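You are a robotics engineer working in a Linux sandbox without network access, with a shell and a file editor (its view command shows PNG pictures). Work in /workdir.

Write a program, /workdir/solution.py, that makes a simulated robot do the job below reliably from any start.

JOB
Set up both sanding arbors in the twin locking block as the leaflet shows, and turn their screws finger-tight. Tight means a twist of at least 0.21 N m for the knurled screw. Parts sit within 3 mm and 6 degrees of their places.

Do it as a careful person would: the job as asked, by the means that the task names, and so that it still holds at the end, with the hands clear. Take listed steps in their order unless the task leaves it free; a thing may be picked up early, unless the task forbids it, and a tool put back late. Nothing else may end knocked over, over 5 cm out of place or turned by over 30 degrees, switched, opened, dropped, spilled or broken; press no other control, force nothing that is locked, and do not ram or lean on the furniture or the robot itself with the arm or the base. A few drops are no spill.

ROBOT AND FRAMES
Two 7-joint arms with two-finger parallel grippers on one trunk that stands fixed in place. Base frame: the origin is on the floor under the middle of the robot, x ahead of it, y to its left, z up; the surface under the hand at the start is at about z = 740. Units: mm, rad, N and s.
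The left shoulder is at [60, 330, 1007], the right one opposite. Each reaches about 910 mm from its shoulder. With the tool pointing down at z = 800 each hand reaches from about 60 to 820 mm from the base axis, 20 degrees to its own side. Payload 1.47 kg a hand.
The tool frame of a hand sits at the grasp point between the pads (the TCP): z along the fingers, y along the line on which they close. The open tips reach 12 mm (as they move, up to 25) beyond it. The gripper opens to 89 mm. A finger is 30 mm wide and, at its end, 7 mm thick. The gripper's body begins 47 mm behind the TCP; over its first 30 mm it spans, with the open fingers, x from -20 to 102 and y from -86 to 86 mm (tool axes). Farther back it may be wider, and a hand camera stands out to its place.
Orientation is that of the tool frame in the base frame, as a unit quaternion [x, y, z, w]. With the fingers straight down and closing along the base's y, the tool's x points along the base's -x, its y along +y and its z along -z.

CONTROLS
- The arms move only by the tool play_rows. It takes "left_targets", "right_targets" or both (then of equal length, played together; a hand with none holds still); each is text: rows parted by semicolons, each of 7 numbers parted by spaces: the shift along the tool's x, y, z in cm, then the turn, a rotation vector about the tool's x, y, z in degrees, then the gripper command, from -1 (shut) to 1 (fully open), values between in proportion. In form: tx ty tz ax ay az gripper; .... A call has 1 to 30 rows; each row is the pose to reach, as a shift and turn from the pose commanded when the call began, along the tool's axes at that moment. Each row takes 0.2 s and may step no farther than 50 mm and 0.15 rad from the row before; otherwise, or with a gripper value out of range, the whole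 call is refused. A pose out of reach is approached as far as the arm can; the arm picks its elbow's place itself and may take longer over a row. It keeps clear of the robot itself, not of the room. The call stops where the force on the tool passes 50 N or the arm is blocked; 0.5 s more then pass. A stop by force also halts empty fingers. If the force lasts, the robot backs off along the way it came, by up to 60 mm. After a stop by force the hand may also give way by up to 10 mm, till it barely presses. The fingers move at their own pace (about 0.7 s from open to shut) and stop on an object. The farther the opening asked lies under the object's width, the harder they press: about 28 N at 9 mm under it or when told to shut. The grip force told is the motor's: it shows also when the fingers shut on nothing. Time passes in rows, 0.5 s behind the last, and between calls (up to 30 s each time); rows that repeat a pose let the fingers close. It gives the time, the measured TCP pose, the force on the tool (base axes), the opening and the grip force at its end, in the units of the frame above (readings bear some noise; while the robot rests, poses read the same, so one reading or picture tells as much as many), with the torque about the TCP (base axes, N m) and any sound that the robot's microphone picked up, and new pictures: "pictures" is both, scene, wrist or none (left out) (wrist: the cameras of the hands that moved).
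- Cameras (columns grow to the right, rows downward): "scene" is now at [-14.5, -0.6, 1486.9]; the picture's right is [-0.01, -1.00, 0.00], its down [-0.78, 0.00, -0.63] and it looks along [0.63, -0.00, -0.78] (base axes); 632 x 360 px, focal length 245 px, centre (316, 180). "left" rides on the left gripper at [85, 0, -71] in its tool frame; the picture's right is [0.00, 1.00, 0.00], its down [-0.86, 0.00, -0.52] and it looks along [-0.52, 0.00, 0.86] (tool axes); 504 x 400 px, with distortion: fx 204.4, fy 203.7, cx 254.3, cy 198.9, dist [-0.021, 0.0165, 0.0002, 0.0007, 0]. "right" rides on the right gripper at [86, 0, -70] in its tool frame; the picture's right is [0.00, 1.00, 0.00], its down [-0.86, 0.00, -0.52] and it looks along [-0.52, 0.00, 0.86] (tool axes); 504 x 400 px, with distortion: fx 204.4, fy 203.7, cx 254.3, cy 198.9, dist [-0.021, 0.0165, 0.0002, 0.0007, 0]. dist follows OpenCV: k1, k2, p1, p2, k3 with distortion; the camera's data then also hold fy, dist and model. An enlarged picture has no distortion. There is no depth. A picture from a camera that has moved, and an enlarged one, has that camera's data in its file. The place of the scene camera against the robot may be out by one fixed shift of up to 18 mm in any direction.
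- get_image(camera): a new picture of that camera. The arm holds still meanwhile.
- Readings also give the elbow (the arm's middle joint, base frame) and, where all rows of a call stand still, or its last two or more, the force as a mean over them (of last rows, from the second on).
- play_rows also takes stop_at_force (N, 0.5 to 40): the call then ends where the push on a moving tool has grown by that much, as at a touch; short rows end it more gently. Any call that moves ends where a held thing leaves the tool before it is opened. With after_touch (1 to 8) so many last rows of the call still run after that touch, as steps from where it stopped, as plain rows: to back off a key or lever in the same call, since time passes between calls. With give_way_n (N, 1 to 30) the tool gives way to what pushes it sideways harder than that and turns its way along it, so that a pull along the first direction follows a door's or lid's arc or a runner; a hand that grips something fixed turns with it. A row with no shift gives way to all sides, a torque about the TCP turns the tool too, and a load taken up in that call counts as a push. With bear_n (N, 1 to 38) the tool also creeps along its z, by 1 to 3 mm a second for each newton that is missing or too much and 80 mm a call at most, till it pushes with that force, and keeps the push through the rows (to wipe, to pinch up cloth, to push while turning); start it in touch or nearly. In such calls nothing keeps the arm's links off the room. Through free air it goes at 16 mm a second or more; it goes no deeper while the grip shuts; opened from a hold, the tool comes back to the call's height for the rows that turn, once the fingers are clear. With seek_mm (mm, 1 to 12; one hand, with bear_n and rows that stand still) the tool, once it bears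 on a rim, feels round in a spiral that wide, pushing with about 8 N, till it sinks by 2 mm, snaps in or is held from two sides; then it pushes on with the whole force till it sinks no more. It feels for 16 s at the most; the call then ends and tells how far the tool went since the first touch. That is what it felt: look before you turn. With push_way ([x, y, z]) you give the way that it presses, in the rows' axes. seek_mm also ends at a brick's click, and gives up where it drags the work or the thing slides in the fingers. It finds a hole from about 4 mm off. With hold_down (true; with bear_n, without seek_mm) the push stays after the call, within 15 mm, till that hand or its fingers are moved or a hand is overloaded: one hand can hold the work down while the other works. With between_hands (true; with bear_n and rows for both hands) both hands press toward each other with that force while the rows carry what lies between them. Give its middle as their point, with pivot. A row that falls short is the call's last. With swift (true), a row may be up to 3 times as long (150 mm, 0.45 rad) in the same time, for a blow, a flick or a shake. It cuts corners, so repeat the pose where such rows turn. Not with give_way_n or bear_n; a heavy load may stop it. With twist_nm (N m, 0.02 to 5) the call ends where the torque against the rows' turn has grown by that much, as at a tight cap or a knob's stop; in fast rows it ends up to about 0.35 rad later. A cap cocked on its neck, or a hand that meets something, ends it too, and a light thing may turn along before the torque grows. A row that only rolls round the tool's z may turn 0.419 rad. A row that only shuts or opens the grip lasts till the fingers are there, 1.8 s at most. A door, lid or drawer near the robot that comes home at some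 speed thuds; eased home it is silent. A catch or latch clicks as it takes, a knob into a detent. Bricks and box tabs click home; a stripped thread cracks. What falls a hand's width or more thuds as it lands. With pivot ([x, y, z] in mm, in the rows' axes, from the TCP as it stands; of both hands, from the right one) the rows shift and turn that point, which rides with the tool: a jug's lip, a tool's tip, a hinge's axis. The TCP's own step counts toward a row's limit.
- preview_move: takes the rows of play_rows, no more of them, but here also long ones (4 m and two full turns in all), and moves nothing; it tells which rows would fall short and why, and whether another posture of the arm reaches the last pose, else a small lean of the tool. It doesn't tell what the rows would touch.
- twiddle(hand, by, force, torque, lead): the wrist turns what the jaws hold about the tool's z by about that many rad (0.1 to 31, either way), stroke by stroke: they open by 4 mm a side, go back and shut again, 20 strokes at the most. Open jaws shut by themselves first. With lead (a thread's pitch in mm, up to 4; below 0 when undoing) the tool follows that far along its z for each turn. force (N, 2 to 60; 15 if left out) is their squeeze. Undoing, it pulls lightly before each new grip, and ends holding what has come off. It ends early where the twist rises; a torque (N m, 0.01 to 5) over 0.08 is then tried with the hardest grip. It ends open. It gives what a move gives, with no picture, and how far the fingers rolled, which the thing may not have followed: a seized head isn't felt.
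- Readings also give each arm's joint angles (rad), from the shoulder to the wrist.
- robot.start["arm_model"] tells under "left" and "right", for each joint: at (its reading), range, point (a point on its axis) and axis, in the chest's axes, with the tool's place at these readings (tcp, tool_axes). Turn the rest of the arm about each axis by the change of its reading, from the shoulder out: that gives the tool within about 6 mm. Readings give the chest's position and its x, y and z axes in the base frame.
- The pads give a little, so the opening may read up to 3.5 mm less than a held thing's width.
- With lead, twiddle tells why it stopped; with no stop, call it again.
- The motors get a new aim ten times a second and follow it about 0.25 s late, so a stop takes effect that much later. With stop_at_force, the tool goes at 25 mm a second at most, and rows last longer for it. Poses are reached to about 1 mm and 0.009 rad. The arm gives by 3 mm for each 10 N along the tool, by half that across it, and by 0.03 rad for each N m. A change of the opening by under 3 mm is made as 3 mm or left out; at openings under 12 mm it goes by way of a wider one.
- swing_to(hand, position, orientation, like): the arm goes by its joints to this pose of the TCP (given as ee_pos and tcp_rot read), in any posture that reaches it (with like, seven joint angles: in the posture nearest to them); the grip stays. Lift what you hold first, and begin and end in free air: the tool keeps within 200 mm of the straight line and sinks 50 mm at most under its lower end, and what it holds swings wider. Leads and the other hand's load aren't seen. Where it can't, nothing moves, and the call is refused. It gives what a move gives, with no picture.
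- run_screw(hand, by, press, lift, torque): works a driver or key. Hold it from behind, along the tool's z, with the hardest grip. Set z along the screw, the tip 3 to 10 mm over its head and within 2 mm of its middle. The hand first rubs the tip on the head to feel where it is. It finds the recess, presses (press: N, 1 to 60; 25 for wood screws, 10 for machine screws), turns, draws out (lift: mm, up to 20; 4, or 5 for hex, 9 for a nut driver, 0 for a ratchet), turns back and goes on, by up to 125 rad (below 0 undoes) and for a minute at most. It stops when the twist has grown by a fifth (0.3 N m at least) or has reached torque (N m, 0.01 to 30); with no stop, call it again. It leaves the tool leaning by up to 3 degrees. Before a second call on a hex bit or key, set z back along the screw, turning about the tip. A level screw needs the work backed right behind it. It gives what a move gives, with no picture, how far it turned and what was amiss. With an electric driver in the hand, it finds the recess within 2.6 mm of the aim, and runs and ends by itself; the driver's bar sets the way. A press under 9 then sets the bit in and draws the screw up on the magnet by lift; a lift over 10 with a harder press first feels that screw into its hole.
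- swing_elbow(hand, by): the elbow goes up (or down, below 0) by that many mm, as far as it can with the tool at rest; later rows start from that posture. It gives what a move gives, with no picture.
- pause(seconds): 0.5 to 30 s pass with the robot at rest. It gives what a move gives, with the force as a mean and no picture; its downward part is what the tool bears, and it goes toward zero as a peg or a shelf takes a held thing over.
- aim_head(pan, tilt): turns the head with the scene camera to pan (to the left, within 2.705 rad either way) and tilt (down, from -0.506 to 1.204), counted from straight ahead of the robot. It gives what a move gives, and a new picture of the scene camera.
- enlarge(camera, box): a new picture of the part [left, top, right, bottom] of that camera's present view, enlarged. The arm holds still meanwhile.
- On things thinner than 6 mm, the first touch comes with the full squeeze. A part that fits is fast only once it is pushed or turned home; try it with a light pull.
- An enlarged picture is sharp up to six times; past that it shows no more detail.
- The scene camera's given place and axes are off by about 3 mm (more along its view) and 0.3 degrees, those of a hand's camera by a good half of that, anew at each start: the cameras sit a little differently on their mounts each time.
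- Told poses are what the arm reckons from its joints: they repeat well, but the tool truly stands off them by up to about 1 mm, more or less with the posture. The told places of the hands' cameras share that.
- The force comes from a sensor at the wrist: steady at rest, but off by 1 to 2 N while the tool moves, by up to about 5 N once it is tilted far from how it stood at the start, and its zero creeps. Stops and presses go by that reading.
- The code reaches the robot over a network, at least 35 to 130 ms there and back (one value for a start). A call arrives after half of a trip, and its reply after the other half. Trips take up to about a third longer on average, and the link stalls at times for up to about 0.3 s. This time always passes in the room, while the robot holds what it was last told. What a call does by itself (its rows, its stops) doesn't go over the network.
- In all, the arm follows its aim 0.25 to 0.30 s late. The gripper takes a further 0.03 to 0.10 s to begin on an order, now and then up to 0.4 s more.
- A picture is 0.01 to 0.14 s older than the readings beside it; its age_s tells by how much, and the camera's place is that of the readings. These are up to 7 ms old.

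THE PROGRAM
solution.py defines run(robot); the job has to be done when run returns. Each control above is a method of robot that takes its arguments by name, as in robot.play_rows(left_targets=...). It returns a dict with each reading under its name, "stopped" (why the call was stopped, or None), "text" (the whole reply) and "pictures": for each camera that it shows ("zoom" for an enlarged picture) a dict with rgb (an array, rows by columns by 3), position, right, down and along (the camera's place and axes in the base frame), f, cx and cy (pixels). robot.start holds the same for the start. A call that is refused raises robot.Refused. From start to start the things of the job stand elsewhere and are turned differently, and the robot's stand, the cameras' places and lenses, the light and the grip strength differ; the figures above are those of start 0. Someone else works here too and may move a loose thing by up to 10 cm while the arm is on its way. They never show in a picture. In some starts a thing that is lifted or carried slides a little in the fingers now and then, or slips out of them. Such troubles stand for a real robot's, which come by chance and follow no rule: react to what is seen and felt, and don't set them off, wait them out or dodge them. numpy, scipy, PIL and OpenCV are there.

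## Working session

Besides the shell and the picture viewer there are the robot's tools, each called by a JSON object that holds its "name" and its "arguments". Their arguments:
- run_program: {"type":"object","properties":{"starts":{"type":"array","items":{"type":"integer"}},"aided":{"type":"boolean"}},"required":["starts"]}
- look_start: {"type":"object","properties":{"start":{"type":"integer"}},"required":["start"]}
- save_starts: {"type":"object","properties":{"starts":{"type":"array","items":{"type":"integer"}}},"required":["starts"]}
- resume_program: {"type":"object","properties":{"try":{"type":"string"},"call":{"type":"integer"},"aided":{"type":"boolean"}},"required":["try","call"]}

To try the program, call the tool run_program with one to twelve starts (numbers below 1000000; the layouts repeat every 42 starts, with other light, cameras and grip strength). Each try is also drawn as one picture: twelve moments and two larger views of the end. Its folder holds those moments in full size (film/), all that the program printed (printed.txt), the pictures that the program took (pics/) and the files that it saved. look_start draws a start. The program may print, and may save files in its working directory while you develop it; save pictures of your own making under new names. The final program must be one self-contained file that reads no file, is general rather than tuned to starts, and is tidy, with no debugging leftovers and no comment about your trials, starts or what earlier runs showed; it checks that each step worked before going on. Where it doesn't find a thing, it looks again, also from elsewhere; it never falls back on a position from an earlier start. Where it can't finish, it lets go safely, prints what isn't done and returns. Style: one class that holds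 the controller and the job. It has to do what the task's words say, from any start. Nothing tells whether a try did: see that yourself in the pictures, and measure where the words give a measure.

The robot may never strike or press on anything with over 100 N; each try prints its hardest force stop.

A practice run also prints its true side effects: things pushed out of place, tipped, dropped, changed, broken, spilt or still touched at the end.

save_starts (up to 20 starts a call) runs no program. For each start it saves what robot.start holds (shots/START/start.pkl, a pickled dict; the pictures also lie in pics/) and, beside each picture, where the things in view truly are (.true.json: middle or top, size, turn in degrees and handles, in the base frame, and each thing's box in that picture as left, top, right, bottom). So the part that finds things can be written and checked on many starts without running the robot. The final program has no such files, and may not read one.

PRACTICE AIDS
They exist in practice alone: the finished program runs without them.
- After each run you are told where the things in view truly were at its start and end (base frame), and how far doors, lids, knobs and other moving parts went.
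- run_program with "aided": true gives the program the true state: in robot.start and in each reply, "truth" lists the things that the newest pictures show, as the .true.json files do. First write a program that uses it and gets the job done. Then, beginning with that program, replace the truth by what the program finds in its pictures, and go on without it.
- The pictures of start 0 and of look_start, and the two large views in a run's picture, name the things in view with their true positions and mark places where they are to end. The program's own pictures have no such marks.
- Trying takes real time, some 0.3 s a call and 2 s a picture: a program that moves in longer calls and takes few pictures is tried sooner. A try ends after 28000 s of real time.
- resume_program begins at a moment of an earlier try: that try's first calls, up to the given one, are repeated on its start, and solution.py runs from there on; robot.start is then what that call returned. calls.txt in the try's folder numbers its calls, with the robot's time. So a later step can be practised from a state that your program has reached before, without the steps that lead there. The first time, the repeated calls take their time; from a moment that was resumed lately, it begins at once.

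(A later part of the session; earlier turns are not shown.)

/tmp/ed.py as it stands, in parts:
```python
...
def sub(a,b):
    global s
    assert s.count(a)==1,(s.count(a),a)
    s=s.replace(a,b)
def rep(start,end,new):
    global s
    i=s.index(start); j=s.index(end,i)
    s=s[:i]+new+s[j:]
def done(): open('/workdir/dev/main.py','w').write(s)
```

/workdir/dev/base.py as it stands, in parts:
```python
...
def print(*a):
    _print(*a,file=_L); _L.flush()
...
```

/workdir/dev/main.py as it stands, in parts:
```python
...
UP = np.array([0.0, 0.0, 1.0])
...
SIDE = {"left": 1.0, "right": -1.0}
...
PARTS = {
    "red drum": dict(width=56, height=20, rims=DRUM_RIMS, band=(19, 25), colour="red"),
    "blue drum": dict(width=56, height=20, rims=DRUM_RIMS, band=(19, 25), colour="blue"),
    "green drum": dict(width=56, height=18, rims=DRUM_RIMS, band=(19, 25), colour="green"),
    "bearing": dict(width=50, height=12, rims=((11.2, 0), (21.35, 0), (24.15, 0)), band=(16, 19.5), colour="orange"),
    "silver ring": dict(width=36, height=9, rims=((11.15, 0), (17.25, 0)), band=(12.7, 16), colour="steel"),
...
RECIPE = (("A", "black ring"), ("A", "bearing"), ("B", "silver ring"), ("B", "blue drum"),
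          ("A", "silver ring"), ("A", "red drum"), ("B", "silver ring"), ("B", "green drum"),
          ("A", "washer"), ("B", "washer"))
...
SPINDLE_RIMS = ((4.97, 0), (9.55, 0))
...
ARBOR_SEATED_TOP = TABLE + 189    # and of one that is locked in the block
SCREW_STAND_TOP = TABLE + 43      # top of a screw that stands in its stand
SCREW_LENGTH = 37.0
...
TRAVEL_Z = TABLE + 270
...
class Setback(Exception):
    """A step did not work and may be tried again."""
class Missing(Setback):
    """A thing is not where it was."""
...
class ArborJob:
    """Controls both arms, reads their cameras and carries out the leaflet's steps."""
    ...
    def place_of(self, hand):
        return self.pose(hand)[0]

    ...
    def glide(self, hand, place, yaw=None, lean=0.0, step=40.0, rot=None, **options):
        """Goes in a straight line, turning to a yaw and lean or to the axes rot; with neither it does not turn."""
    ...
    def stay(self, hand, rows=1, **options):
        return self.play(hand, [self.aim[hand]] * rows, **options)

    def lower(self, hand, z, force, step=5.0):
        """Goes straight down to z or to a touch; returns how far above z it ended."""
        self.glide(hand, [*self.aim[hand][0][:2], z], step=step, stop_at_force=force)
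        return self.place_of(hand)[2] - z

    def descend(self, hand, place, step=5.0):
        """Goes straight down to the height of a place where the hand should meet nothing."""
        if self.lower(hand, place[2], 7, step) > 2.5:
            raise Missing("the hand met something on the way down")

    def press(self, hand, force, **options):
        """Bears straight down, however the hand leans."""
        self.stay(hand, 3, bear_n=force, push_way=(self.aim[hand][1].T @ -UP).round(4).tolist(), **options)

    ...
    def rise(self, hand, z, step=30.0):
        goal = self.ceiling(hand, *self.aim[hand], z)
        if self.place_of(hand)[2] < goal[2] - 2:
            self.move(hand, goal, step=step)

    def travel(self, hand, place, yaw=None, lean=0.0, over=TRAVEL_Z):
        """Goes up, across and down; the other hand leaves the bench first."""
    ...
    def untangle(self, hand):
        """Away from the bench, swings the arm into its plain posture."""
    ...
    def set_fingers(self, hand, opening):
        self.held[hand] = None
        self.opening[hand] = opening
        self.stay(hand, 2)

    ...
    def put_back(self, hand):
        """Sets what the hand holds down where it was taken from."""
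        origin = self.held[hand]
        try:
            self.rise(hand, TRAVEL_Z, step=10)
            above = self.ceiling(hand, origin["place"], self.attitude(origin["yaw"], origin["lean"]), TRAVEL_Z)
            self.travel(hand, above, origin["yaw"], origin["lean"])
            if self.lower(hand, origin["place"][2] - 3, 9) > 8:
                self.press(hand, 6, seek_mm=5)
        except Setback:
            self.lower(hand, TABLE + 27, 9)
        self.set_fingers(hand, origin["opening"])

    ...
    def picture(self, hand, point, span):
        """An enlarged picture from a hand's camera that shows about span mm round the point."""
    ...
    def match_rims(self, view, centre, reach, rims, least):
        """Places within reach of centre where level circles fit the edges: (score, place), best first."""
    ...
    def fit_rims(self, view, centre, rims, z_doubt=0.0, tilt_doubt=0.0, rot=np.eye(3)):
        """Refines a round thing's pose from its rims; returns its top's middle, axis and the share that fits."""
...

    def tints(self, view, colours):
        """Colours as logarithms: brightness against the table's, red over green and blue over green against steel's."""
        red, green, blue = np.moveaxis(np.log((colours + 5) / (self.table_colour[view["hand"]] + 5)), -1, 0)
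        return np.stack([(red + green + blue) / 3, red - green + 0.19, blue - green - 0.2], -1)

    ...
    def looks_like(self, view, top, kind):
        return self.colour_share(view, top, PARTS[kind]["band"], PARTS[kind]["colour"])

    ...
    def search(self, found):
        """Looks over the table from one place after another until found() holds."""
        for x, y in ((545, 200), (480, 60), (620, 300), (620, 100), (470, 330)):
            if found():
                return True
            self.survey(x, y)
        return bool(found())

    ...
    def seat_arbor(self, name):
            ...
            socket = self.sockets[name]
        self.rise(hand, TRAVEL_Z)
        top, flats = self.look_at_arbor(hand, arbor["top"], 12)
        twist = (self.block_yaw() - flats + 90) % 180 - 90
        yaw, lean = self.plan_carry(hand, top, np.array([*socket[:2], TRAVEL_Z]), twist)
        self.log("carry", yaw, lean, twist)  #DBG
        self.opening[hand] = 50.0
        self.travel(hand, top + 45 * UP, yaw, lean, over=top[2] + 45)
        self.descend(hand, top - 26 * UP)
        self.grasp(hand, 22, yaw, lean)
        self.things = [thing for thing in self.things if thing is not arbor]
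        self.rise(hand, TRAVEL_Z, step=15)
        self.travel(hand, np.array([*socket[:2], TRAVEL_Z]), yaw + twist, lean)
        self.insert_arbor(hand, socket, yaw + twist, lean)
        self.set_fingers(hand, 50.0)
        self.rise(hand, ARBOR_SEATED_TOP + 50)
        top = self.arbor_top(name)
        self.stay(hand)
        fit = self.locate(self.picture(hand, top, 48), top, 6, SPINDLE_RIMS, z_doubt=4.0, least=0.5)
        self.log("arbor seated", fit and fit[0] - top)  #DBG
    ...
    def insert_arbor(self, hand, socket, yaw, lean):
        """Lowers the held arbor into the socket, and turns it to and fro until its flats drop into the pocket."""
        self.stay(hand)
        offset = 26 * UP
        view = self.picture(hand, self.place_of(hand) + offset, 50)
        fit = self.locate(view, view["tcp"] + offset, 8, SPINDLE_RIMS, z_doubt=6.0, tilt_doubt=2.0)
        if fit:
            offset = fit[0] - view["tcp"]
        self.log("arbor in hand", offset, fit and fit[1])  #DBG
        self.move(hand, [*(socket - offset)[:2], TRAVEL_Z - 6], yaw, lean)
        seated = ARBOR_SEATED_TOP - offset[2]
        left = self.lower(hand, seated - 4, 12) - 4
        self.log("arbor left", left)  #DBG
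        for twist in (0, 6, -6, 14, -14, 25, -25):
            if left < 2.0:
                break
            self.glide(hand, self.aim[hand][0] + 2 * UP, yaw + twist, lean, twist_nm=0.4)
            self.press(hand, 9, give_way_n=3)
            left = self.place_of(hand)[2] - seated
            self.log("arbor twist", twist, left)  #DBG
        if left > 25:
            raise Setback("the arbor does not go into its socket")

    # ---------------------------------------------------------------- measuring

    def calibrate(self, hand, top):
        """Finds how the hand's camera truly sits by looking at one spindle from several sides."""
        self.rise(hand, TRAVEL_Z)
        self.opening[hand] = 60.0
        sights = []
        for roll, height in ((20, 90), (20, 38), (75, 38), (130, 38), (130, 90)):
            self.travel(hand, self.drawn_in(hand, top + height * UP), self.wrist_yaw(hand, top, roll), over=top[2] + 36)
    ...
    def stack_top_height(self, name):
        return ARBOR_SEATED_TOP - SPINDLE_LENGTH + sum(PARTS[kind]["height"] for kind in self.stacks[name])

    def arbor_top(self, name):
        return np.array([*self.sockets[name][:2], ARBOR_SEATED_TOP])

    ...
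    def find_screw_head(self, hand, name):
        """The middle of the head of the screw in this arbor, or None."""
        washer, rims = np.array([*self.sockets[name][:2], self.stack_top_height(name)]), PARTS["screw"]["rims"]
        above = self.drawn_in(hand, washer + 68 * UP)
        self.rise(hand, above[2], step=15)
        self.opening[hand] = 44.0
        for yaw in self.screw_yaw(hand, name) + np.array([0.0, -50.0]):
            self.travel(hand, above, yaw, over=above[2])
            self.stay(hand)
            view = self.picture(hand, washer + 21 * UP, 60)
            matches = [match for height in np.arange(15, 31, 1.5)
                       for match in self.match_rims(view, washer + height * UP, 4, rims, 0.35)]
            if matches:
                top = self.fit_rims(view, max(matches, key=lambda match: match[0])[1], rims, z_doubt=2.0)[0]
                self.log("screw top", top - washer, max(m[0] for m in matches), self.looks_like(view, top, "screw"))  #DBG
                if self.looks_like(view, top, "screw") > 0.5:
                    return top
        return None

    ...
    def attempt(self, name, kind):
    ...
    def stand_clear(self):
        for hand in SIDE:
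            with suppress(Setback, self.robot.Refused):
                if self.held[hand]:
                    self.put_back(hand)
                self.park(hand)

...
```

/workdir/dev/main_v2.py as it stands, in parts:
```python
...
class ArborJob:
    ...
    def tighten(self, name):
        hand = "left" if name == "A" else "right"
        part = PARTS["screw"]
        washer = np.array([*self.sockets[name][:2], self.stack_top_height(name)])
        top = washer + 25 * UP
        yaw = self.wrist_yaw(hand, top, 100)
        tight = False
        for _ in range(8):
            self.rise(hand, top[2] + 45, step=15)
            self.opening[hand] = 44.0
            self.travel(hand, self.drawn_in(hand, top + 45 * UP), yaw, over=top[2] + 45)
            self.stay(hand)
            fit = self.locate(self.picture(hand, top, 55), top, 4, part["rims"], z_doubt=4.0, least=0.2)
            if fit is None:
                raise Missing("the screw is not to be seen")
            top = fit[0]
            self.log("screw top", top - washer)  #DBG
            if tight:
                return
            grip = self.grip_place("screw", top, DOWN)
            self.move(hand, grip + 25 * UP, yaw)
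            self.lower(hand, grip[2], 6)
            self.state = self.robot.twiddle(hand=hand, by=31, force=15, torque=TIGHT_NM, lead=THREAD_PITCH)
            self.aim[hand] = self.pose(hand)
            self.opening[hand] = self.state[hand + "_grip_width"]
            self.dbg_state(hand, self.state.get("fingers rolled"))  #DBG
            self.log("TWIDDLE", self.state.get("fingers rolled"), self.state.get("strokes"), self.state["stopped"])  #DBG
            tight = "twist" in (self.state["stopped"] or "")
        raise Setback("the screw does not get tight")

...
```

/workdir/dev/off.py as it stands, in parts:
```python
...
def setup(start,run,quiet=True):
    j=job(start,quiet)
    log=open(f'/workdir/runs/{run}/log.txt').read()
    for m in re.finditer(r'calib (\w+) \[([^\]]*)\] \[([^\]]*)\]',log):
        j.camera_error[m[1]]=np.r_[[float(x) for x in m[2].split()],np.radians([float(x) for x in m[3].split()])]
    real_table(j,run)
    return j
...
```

```bash
cd /workdir; cat dev/build.sh; cat dev/dbg.py; cat /tmp/ed.py; cat dev/sum.sh; cat dev/lg.sh; cat dev/pk.sh; ls
```

```text
#!/bin/bash
cd /workdir
if [ "$1" = final ]; then grep -v '#DBG$' dev/main.py > solution.py; else cat dev/main.py dev/dbg.py $1 > solution.py; fi
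python3 -m py_compile solution.py


np.set_printoptions(precision=2, suppress=True, linewidth=250, legacy='1.25')
_L = open('log.txt', 'w')
def _log(self, *a):
    print('[%d]' % self.state.get('clock', 0), *[round(float(x), 2) if isinstance(x, (float, np.floating)) else x for x in a], file=_L); _L.flush()
def _st(self, h, opt):
    r = self.state
    self.log('  .', h[0], r[h + '_ee_pos'], 'yaw %.0f' % self.yaw_of(h), 'F', r[h + '_ft_force'], 'Tz', r[h + '_torque'][2], 'w', r[h + '_grip_width'], r[h + '_gripper_force'], 'j', np.round(r[h + '_joint angles'], 1).tolist(), opt or '', (r['stopped'] or '')[:130], r.get('sound', '') or r.get('heard', ''))
    for k in r:
        if k not in _keys:
            _keys.add(k); self.log('  . newkey', k, str(r[k])[:80].replace('\n', ' '))
    for l in r['text'].split('\n'):
        if any(w in l for w in ('sound', 'heard', 'thud', 'click', 'crack')): self.log('SOUND', l)
_keys = set()
_n = [0]
def _pic(self, h, t):
    _n[0] += 1; self.log('  . pic', _n[0], h)
def _scene(self):
    c = self.robot.get_image(camera='scene')['pictures']['scene']
    v = np.array([560, 0, 800.]) - c['position']; z = v @ c['along']
    u, w = c['cx'] + c['f'] * (v @ c['right']) / z, c['cy'] + c['f'] * (v @ c['down']) / z
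    self.robot.enlarge(camera='scene', box=[int(u - 110), int(w - 62), int(u + 110), int(w + 62)]); _n[0] += 1
ArborJob.log = _log; ArborJob.dbg_state = _st; ArborJob.dbg_pic = _pic; ArborJob.dbg_scene = _scene
import re
s=open('/workdir/dev/main.py').read()
def sub(a,b):
    global s
    assert s.count(a)==1,(s.count(a),a)
    s=s.replace(a,b)
def rep(start,end,new):
    global s
    i=s.index(start); j=s.index(end,i)
    s=s[:i]+new+s[j:]
def done(): open('/workdir/dev/main.py','w').write(s)
#!/bin/bash
for d in /workdir/runs/$1_start*; do echo "== $(basename $d)"; grep "SETBACK\|FIRM\|SOUND\|arbor twist\|passed its limit\|STUDY\|handover" $d/log.txt | cut -c1-150; head -3 $d/printed.txt; done
#!/bin/bash
# short log of a run
grep -v '^\[[0-9]*\]   \.' /workdir/runs/$1/log.txt | grep '^\[' | grep -v "\] locate\|\] stock\|\] flats\|\] plan\|\] held\|\] spindle\|\] carry${2:+\\|$2}" | cut -c1-${3:-170}
#!/bin/bash
# pk.sh run scale cols n1 n2 ...: montage of the n-th zoom pictures
r=$1; sc=$2; c=$3; shift 3
ls /workdir/runs/$r/pics/*zoom.png | sort -V > /tmp/l.txt
python3 /tmp/mont.py /tmp/m.png $c $sc $(for n in "$@"; do sed -n "${n}p" /tmp/l.txt; done)
__pycache__
dev
pics
runs
shots
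solution.py
start0
```

```bash
cd /workdir && for d in runs/023_start* runs/024_start*; do echo "$(basename $d): $(grep -h 'arbor in hand\|arbor left\|\] carry' $d/log.txt | sed 's/^\[[0-9]*\] //; s/arbor in hand/H/; s/arbor left/L/; s/carry/C/' | sed 's/\] \[.*/]/' | tr '\n' ' ' | cut -c1-190)"; done
```

```text
023_start12: C 96.57 12.0 -12.76 H [-0.23  0.73 26.81] L 0.01 C 30.1 0.0 -37.78 H [-1.2   0.14 27.11] L 8.01 
023_start13: C 103.69 12.0 -20.52 H [-0.05  0.43 27.12] L 8.92 C 33.05 0.0 -45.06 H [-0.49  0.18 26.8 ] L 1.1 
023_start15: C 105.49 12.0 -19.57 H [-0.05  0.92 27.1 ] L 0.4 C 4.7 0.0 5.67 H [-1.83  0.17 27.13] L 0.03 
023_start17: C 107.74 12.0 -25.78 H [ 1.02  0.74 26.84] L 0.34 C 6.31 0.0 -0.45 H [-1.63 -0.82 26.26] L 0.16 
023_start18: C 149.04 24.0 -34.66 H [-0.72  0.45 26.92] L 0.42 C 95.1 12.0 -9.44 H [-0.36  0.17 27.31] L 0.61 
023_start19: C 100.32 12.0 -15.79 H [ 0.52  0.34 26.55] L 0.65 C 11.21 0.0 9.78 H [-1.59 -1.45 27.29] L 0.19 
023_start3: C 109.78 12.0 -24.64 H [-0.12 -0.34 26.44] L 0.34 C 2.78 0.0 0.39 H [-0.67 -0.01 27.21] L 0.21 
023_start4: C 99.03 12.0 -12.49 H [-0.19  0.37 26.14] L -0.06 C 27.88 0.0 -35.86 H [-2.08  0.86 26.36] L -0.24 
023_start42: C 108.0 12.0 -23.97 H [-1.07  0.21 26.91] L 0.41 C 37.51 0.0 -48.63 H [-0.52  1.25 26.14] L 0.24 
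023_start9: C 91.62 12.0 -10.44 H [-0.13 -0.07 26.44] L 0.94 C 7.78 0.0 14.21 H [-0.98 -0.8  26.55] L 0.85 
024_start43: C 111.17 12.0 -29.56 H [-0.06 -0.64 26.55] L 0.45 C 3.38 0.0 -4.57 H [-1.19  0.08 26.97] L 0.17 
024_start44: C 115.56 12.0 -31.51 H [ 0.42  1.85 26.83] L 8.23 C 1.85 0.0 -6.83 H [-0.13  0.05 26.8 ] L 8.4 
024_start45: C 109.68 12.0 -24.38 H [ 0.92  1.02 26.08] L 7.78 C 2.64 0.0 1.76 H [-0.39 -0.61 25.57] L 0.07 
024_start46: C 94.05 12.0 -12.12 H [-0.14 -0.65 27.43] L 7.53 C 27.8 0.0 -37.62 H [-1.72  0.37 26.32] L 0.12 
024_start47: C 119.63 12.0 -37.81 H [ 0.46  1.14 26.51] L 0.31 C 5.44 0.0 -12.77 H [-1.31  0.38 26.21] L 0.31 
024_start48: C 109.24 12.0 -26.66 H [-0.06 -0.41 26.24] L 0.84 C 40.52 0.0 -50.9 H [-0.81  0.18 25.89] L 0.39 
024_start49: C 109.69 12.0 -26.93 H [ 0.08  1.13 27.84] L 0.64 C 40.72 0.0 -50.68 H [-0.89  0.3  27.09] L 0.29 
024_start50: C 89.55 12.0 -3.82 H [-0.08 -0.32 27.46] L 0.96 C 12.44 0.0 21.04 H [-1.4  -1.05 27.02] L 0.92 
024_start51: C 96.67 12.0 -10.92 H [ 0.  0. 26.] None L 90.2 C 67.75 12.0 15.78 H [ 0.15  0.57 27.25] L 8.05 
024_start52: C 90.32 12.0 -5.32 H [-0.58 -0.16 27.15] L 0.55 C 21.82 0.0 -30.26 H [-0.89  0.56 26.6 ] L 0.6 
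024_start53: C 68.81 12.0 13.12 H [ 0.82  0.5  27.35] L 7.85 C 9.14 0.0 38.8 H [-0.07 -1.09 27.94] L 0.24 
024_start60: C 149.0 24.0 -34.75 H [-0.19  1.83 27.  ] L 8.1 C 95.1 12.0 -9.67 H [ 0.67  0.31 27.37] L 0.47 
```

```bash
cd /workdir && cat dev/off.py; grep -B2 'arbor in hand\|arbor seated' runs/024_start44/log.txt runs/024_start51/log.txt | grep 'pic\|locate\|arbor' | cut -c1-260
```

```text
import sys,pickle,json,glob,os,time
sys.path.insert(0,'/workdir/dev')
from vis import load,save
from main import *
np.set_printoptions(precision=2,suppress=True,linewidth=220,legacy='1.25')
class R:
    Refused=Exception
def job(start,quiet=False):
    r=R(); r.start=pickle.load(open(f'/workdir/shots/{start%42}/start.pkl','rb'))
    ArborJob.log=(lambda s,*a:None) if quiet else (lambda s,*a:print(*a))
    j=ArborJob(r); j.to_do=[("B","arbor"),("A","arbor")]; return j
def table(j,v):
    c=v['rgb'].reshape(-1,3)[::7]; l=np.log(c+5)
    m=(abs(l[:,0]-l[:,1]-.26)<.1)&(abs(l[:,2]-l[:,1]+.24)<.1); j.table_colour[v['hand']]=np.median(c[m],0)
def zooms(run): return sorted(glob.glob(f'/workdir/runs/{run}/pics/*zoom.png'),key=lambda p:int(os.path.basename(p).split('_')[0]))
import re
def hands(run): return {int(m[1]):m[2] for m in re.finditer(r'\. pic (\d+) (\w+)',open(f'/workdir/runs/{run}/log.txt').read())}
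def view(j,run,n):
    h=hands(run)[n]; return j.make_view(h,load(zooms(run)[n-1]))
def real_table(j,run):
    for n in (1,2):
        v=view(j,run,n); x,y=v['tcp'][0]+25,v['tcp'][1]
        patch = j.rings_of_points([x - 40, y, TABLE], np.linspace(10, 110, 40), 120)
        colours, inside = j.sample(v, patch, "rgb"); logs = np.log(colours[inside] + 5)
        brown = (np.abs(logs[:, 0] - logs[:, 1] - 0.26) < 0.16) & (np.abs(logs[:, 2] - logs[:, 1] + 0.24) < 0.16)
        j.table_colour[v['hand']] = np.median(colours[inside][brown if brown.mean() > 0.15 else slice(None)], 0)
def truth(start):
    out={}
    for f in glob.glob(f'/workdir/shots/{start%42}/pics/*.true.json'):
        d=json.load(open(f)); d=d if isinstance(d,list) else d.get('things',d)
        for t in d:
            c=t.get('centre') or t.get('middle')
            if c: out[(t['name'],round(c[0]/5),round(c[1]/5))]=(t['name'],np.array(c))
    return list(out.values())
def setup(start,run,quiet=True):
    j=job(start,quiet)
    log=open(f'/workdir/runs/{run}/log.txt').read()
    for m in re.finditer(r'calib (\w+) \[([^\]]*)\] \[([^\]]*)\]',log):
        j.camera_error[m[1]]=np.r_[[float(x) for x in m[2].split()],np.radians([float(x) for x in m[3].split()])]
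    real_table(j,run)
    return j
def over(j,v,curves,sc=2):
    im=cv2.resize(np.clip(v['rgb']*1.4,0,255).astype(np.uint8),None,fx=sc,fy=sc,interpolation=cv2.INTER_CUBIC)
    for P,col in curves:
        for u,w in (j.project(v,P).reshape(-1,2)+.5)*sc-.5: cv2.circle(im,(int(u),int(w)),1,col,-1)
    return im
def vec(s): return np.array([float(x) for x in s.replace(',',' ').split()])
runs/024_start44/log.txt-[89]   . pic 13 left
runs/024_start44/log.txt-[89] locate [ 598.71  -83.36 1036.29] -> (array([ 599.13,  -81.5 , 1037.12]), array([0.  , 0.01, 1.  ]), 0.8850173751513163) [0.75, 0.66, 0.65]
runs/024_start44/log.txt:[89] arbor in hand [ 0.42  1.85 26.83] [0.   0.01 1.  ]
runs/024_start44/log.txt-[111]   . pic 14 left
runs/024_start44/log.txt-[111] locate [597.99 -82.8  929.  ] -> (array([598.22, -82.69, 929.21]), array([ 0., -0.,  1.]), 0.9791666666666666) [0.92, 0.92, 0.91]
runs/024_start44/log.txt:[111] arbor seated [0.23 0.11 0.21]
runs/024_start44/log.txt-[132]   . pic 16 left
runs/024_start44/log.txt-[132] locate [ 597.6    48.12 1036.44] -> (array([ 597.47,   48.17, 1037.24]), array([-0.01,  0.  ,  1.  ]), 0.9553992136692008) [0.65, 0.65, 0.44]
runs/024_start44/log.txt:[132] arbor in hand [-0.13  0.05 26.8 ] [-0.01  0.    1.  ]
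runs/024_start44/log.txt-[152]   . pic 17 left
runs/024_start44/log.txt-[152] locate [598.07  48.92 929.  ] -> (array([598.15,  48.74, 929.3 ]), array([-0.,  0.,  1.]), 0.8086474494387706) [0.73, 0.73, 0.71]
runs/024_start44/log.txt:[152] arbor seated [ 0.08 -0.18  0.3 ]
runs/024_start51/log.txt-[89]   . pic 13 left
runs/024_start51/log.txt-[89] locate [ 599.22  -83.83 1035.75] -> (array([ 596.04,  -83.37, 1027.79]), array([0., 0., 1.]), 0.24958319876653454) [0.22, 0.21, 0.21]
runs/024_start51/log.txt:[89] arbor in hand [ 0.  0. 26.] None
runs/024_start51/log.txt-[176]   . pic 18 left
runs/024_start51/log.txt-[176] locate [ 599.15  -83.79 1036.41] -> (array([ 599.3 ,  -83.22, 1037.65]), array([0.  , 0.01, 1.  ]), 0.8645833333333334) [0.72, 0.67, 0.63]
runs/024_start51/log.txt:[176] arbor in hand [ 0.15  0.57 27.25] [0.   0.01 1.  ]
runs/024_start51/log.txt-[194]   . pic 19 left
runs/024_start51/log.txt-[194] locate [598.49 -83.   929.  ] -> (array([598.57, -83.26, 928.49]), array([0., 0., 1.]), 0.8170426543802023) [0.88, 0.87, 0.86]
runs/024_start51/log.txt:[194] arbor seated [ 0.08 -0.26 -0.51]
```

```bash
cd /workdir && cp dev/main.py dev/main_v5.py && cat > /tmp/e1.py <<'EOF'
exec(open('/tmp/ed.py').read())
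sub('''    def tints(self, view, colours):
''','''    def locate_over(self, view, foot, heights, rims):
        """The middle of the top of a round thing that stands at one of these heights over the foot, or None."""
        matches = [match for height in heights for match in self.match_rims(view, foot + height * UP, 4, rims, 0.35)]
        if not matches:
            return None
        top, _, share = self.fit_rims(view, max(matches, key=lambda match: match[0])[1], rims, z_doubt=3.0)
        self.log("locate_over", top - foot, share, max(m[0] for m in matches))  #DBG
        return top if share > 0.3 else None

    def tints(self, view, colours):
''')
sub('''            matches = [match for height in np.arange(15, 31, 1.5)
                       for match in self.match_rims(view, washer + height * UP, 4, rims, 0.35)]
            if matches:
                top = self.fit_rims(view, max(matches, key=lambda match: match[0])[1], rims, z_doubt=2.0)[0]
                self.log("screw top", top - washer, max(m[0] for m in matches), self.looks_like(view, top, "screw"))  #DBG
                if self.looks_like(view, top, "screw") > 0.5:
                    return top
''','''            top = self.locate_over(view, washer, np.arange(15, 31, 1.5), PARTS["screw"]["rims"])
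            if top is not None and self.looks_like(view, top, "screw") > 0.5:
                return top
''')
sub('''        washer, rims = np.array([*self.sockets[name][:2], self.stack_top_height(name)]), PARTS["screw"]["rims"]
''','''        washer = np.array([*self.sockets[name][:2], self.stack_top_height(name)])
''')
rep('''        self.things = [thing for thing in self.things if thing is not arbor]
''','''    # ---------------------------------------------------------------- measuring''','''        self.held[hand].update(top=top, offset=top - self.place_of(hand))
        self.things = [thing for thing in self.things if thing is not arbor]
        self.rise(hand, TRAVEL_Z, step=15)
        if self.follow_arbor(hand)[2] < ARBOR_GRIP - 10:
            raise Setback("the arbor hangs too low in the fingers to pass over the block")
        self.travel(hand, np.array([*socket[:2], TRAVEL_Z]), yaw + twist, lean)
        self.insert_arbor(hand, socket, yaw + twist, lean)
        self.set_fingers(hand, 50.0)
        self.check_arbor(hand, name)

    def follow_arbor(self, hand):
        """Looks how far the held arbor has slid down in the fingers; returns the way from the TCP to its top."""
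        held = self.held[hand]
        self.stay(hand)
        view = self.picture(hand, self.place_of(hand) + 12 * UP, 66)
        top = self.locate_over(view, view["tcp"], np.arange(-22, ARBOR_GRIP + 5, 2), SPINDLE_RIMS)
        if top is not None:
            held["offset"] = top - view["tcp"]
            held["place"][2] = held["top"][2] - held["offset"][2]
        self.log("arbor in hand", held["offset"], top is not None)  #DBG
        return held["offset"]

    def insert_arbor(self, hand, socket, yaw, lean):
        """Lowers the held arbor into the socket; where its flange stops on the pocket's edge, feels round and turns."""
        for twist in (0, 0, 4, -4, 9, -9):
            offset = self.follow_arbor(hand)
            seated = ARBOR_SEATED_TOP - offset[2]
            above = min(self.place_of(hand)[2] + 3, TRAVEL_Z - 6)
            self.glide(hand, [*(socket - offset)[:2], above], yaw + twist, lean, twist_nm=0.4)
            if self.lower(hand, seated - 4, 12) > 6:
                self.log("arbor stuck", self.place_of(hand)[2] - seated)  #DBG
                self.press(hand, 9, seek_mm=3)
            gap = self.place_of(hand)[2] - seated
            self.log("arbor left", twist, gap)  #DBG
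            if gap < 2:
                return
        if gap > 50:
            raise Setback("the arbor does not go into its socket")

    def check_arbor(self, hand, name):
        seated = self.arbor_top(name)
        self.rise(hand, self.place_of(hand)[2] + ARBOR_GRIP + 50)
        self.stay(hand)
        view = self.picture(hand, seated + 10 * UP, 66)
        top = self.locate_over(view, seated, np.arange(-2, 31, 2), SPINDLE_RIMS)
        self.log("arbor seated", top is not None and top - seated)  #DBG
        if top is None:
            raise Missing("the arbor does not stand in its socket")
        if top[2] > seated[2] + 4:
            self.things.append(dict(kind="arbor", top=top, score=1.0))
            raise Setback("the arbor has not gone down into its pocket")

''')
sub('''        self.descend(hand, top - 26 * UP)
''','''        self.descend(hand, top - ARBOR_GRIP * UP)
''')
sub('''SCREW_STAND_TOP = ''','''ARBOR_GRIP = 26.0                 # how far under its top an arbor is gripped
SCREW_STAND_TOP = ''')
sub('''            if self.lower(hand, origin["place"][2] - 3, 9) > 8:
                self.press(hand, 6, seek_mm=5)
''','''            for seek in (5, 10):
                if self.lower(hand, origin["place"][2] - 3, 9) > 8:
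                    self.press(hand, 6, seek_mm=seek)
''')
done()
EOF
python3 /tmp/e1.py && cat > /tmp/t1.py <<'EOF'
import sys; sys.path.insert(0,'/workdir/dev')
from off import *
import glob
for d in sorted(glob.glob('/workdir/runs/02[34]_start*')):
    run=os.path.basename(d); st=int(run.split('start')[1])
    j=setup(st,run); 
    L=open(d+'/log.txt').read().split('\n'); n=None; out=[]
    last=[]
    ArborJob.log=lambda s,*a:last.append(a)
    for l in L:
        m=re.search(r'\. pic (\d+)',l)
        if m: n=int(m[1])
        if 'arbor in hand' in l:
            v=view(j,run,n); last.clear(); t=j.locate_over(v,v['tcp'],np.arange(-22,31,2),SPINDLE_RIMS)
            out.append('H%s %.2f/%.2f'%(last[0][1].round(1),last[0][2],last[0][3]) if last else 'H none')
        if 'screw top' in l and sum(o[0]=='S' for o in out)<0: pass
    print(run,*out)
EOF
python3 /tmp/t1.py
```

```text
023_start12 H[-0.2  0.7 26.9] 0.91/0.74 H[-1.7  0.2 27.4] 0.91/0.65
023_start13 H[-0.   0.7 26.9] 0.87/0.76 H[-0.6  0.2 26.9] 0.96/0.57
023_start15 H[-0.   1.5 26.6] 0.84/0.73 H[-3.  -0.  27.7] 0.88/0.75
023_start17 H[ 1.1  1.1 26.5] 0.86/0.73 H[-2.7 -0.9 26.8] 0.93/0.71
023_start18 H[-0.8  0.5 26.8] 0.86/0.64 H[-0.3  0.5 27. ] 0.83/0.74
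023_start19 H[ 0.5  0.2 26.7] 0.88/0.76 H[-2.3 -1.8 27.7] 0.90/0.80
023_start3 H[-0.1 -0.1 26.2] 0.86/0.77 H[-0.9 -0.  27.3] 0.91/0.71
023_start4 H[-0.2  0.3 26.2] 0.85/0.74 H[-3.   1.  26.9] 0.89/0.65
023_start42 H[-0.2  0.7 26.6] 0.86/0.74 H[ 0.2  0.3 25.9] 0.95/0.66
023_start9 H[-0.1  0.2 26.2] 0.89/0.76 H[-1.2 -0.9 26.7] 0.96/0.76
024_start43 H[ 0.2  0.3 26.6] 0.86/0.75 H[-1.   0.  27.6] 0.93/0.67
024_start44 H[-0.   1.8 26.9] 0.89/0.76 H[-1.5  0.6 27.5] 0.94/0.70
024_start45 H[ 0.   0.5 26.8] 0.90/0.77 H[-1.6  0.2 26.3] 0.95/0.71
024_start46 H[-0.2  0.2 27.1] 0.85/0.73 H[-1.3  0.5 26.5] 0.94/0.67
024_start47 H[ 0.9  1.1 25.7] 0.91/0.77 H[-3.   0.1 26.4] 0.88/0.74
024_start48 H[ 0.6 -0.1 25.9] 0.85/0.77 H[-0.9 -0.5 25.9] 0.93/0.66
024_start49 H[ 1.   1.2 27.5] 0.85/0.72 H[-2.  -0.4 27.5] 0.87/0.68
024_start50 H[ 0.  -0.7 27.1] 0.88/0.76 H[-2.2 -1.8 27. ] 0.92/0.74
024_start51 H none H[-0.2 -0.  26.9] 0.86/0.73
024_start52 H[ 0.  -0.8 27.3] 0.84/0.76 H[-1.4 -0.  26.5] 0.92/0.71
024_start53 H[-0.7  0.3 27.2] 0.85/0.71 H[-1.6 -0.6 27.9] 0.83/0.71
024_start60 H[-1.1  1.5 26.6] 0.89/0.64 H[-0.3  0.3 27.3] 0.83/0.75
```

```bash
cd /workdir && cat > /tmp/e2.py <<'EOF'
exec(open('/tmp/ed.py').read())
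sub('''        self.held[hand].update(top=top, offset=top - self.place_of(hand))
''','''        self.held[hand]["grip_depth"] = ARBOR_GRIP
''')
sub('''        if self.follow_arbor(hand)[2] < ARBOR_GRIP - 10:
''','''        if self.follow_arbor(hand) < ARBOR_GRIP - 10:
''')
rep('''    def follow_arbor(self, hand):''','''            if self.lower(hand, seated - 4, 12) > 6:''','''    def follow_arbor(self, hand):
        """Looks whether the held arbor has slid down in the fingers; returns its top's height over the TCP."""
        held = self.held[hand]
        self.stay(hand)
        view = self.picture(hand, self.place_of(hand) + 12 * UP, 66)
        top = self.locate_over(view, view["tcp"], np.arange(-22, ARBOR_GRIP + 5, 2), SPINDLE_RIMS)
        if top is not None:
            depth = (top - view["tcp"])[2]
            held.update(place=held["place"] + (held["grip_depth"] - depth) * UP, grip_depth=depth)
        self.log("arbor in hand", top is not None and top - view["tcp"])  #DBG
        return held["grip_depth"]

    def insert_arbor(self, hand, socket, yaw, lean):
        """Lowers the held arbor into the socket; where its flange stops on the pocket's edge, feels round and turns."""
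        for twist in (0, 0, 4, -4, 9, -9):
            seated = ARBOR_SEATED_TOP - self.follow_arbor(hand)
            above = min(self.place_of(hand)[2] + 3, TRAVEL_Z - 6)
            self.glide(hand, [*socket[:2], above], yaw + twist, lean, twist_nm=0.4)
''')
done()
EOF
python3 /tmp/e2.py && cat > /tmp/p3.py <<'EOF'

def run(robot):
    j = ArborJob(robot)
    j.to_do = [("B", "arbor"), ("A", "arbor"), *RECIPE, ("A", "screw"), ("B", "screw")]
    for hand in SIDE: j.untangle(hand)
    j.search(lambda: j.sockets)
    for _ in range(2):
        j.attempt(*j.to_do[0]); j.to_do.pop(0)
    j.stand_clear()
EOF
dev/build.sh /tmp/p3.py && echo ok
```

```text
ok
```

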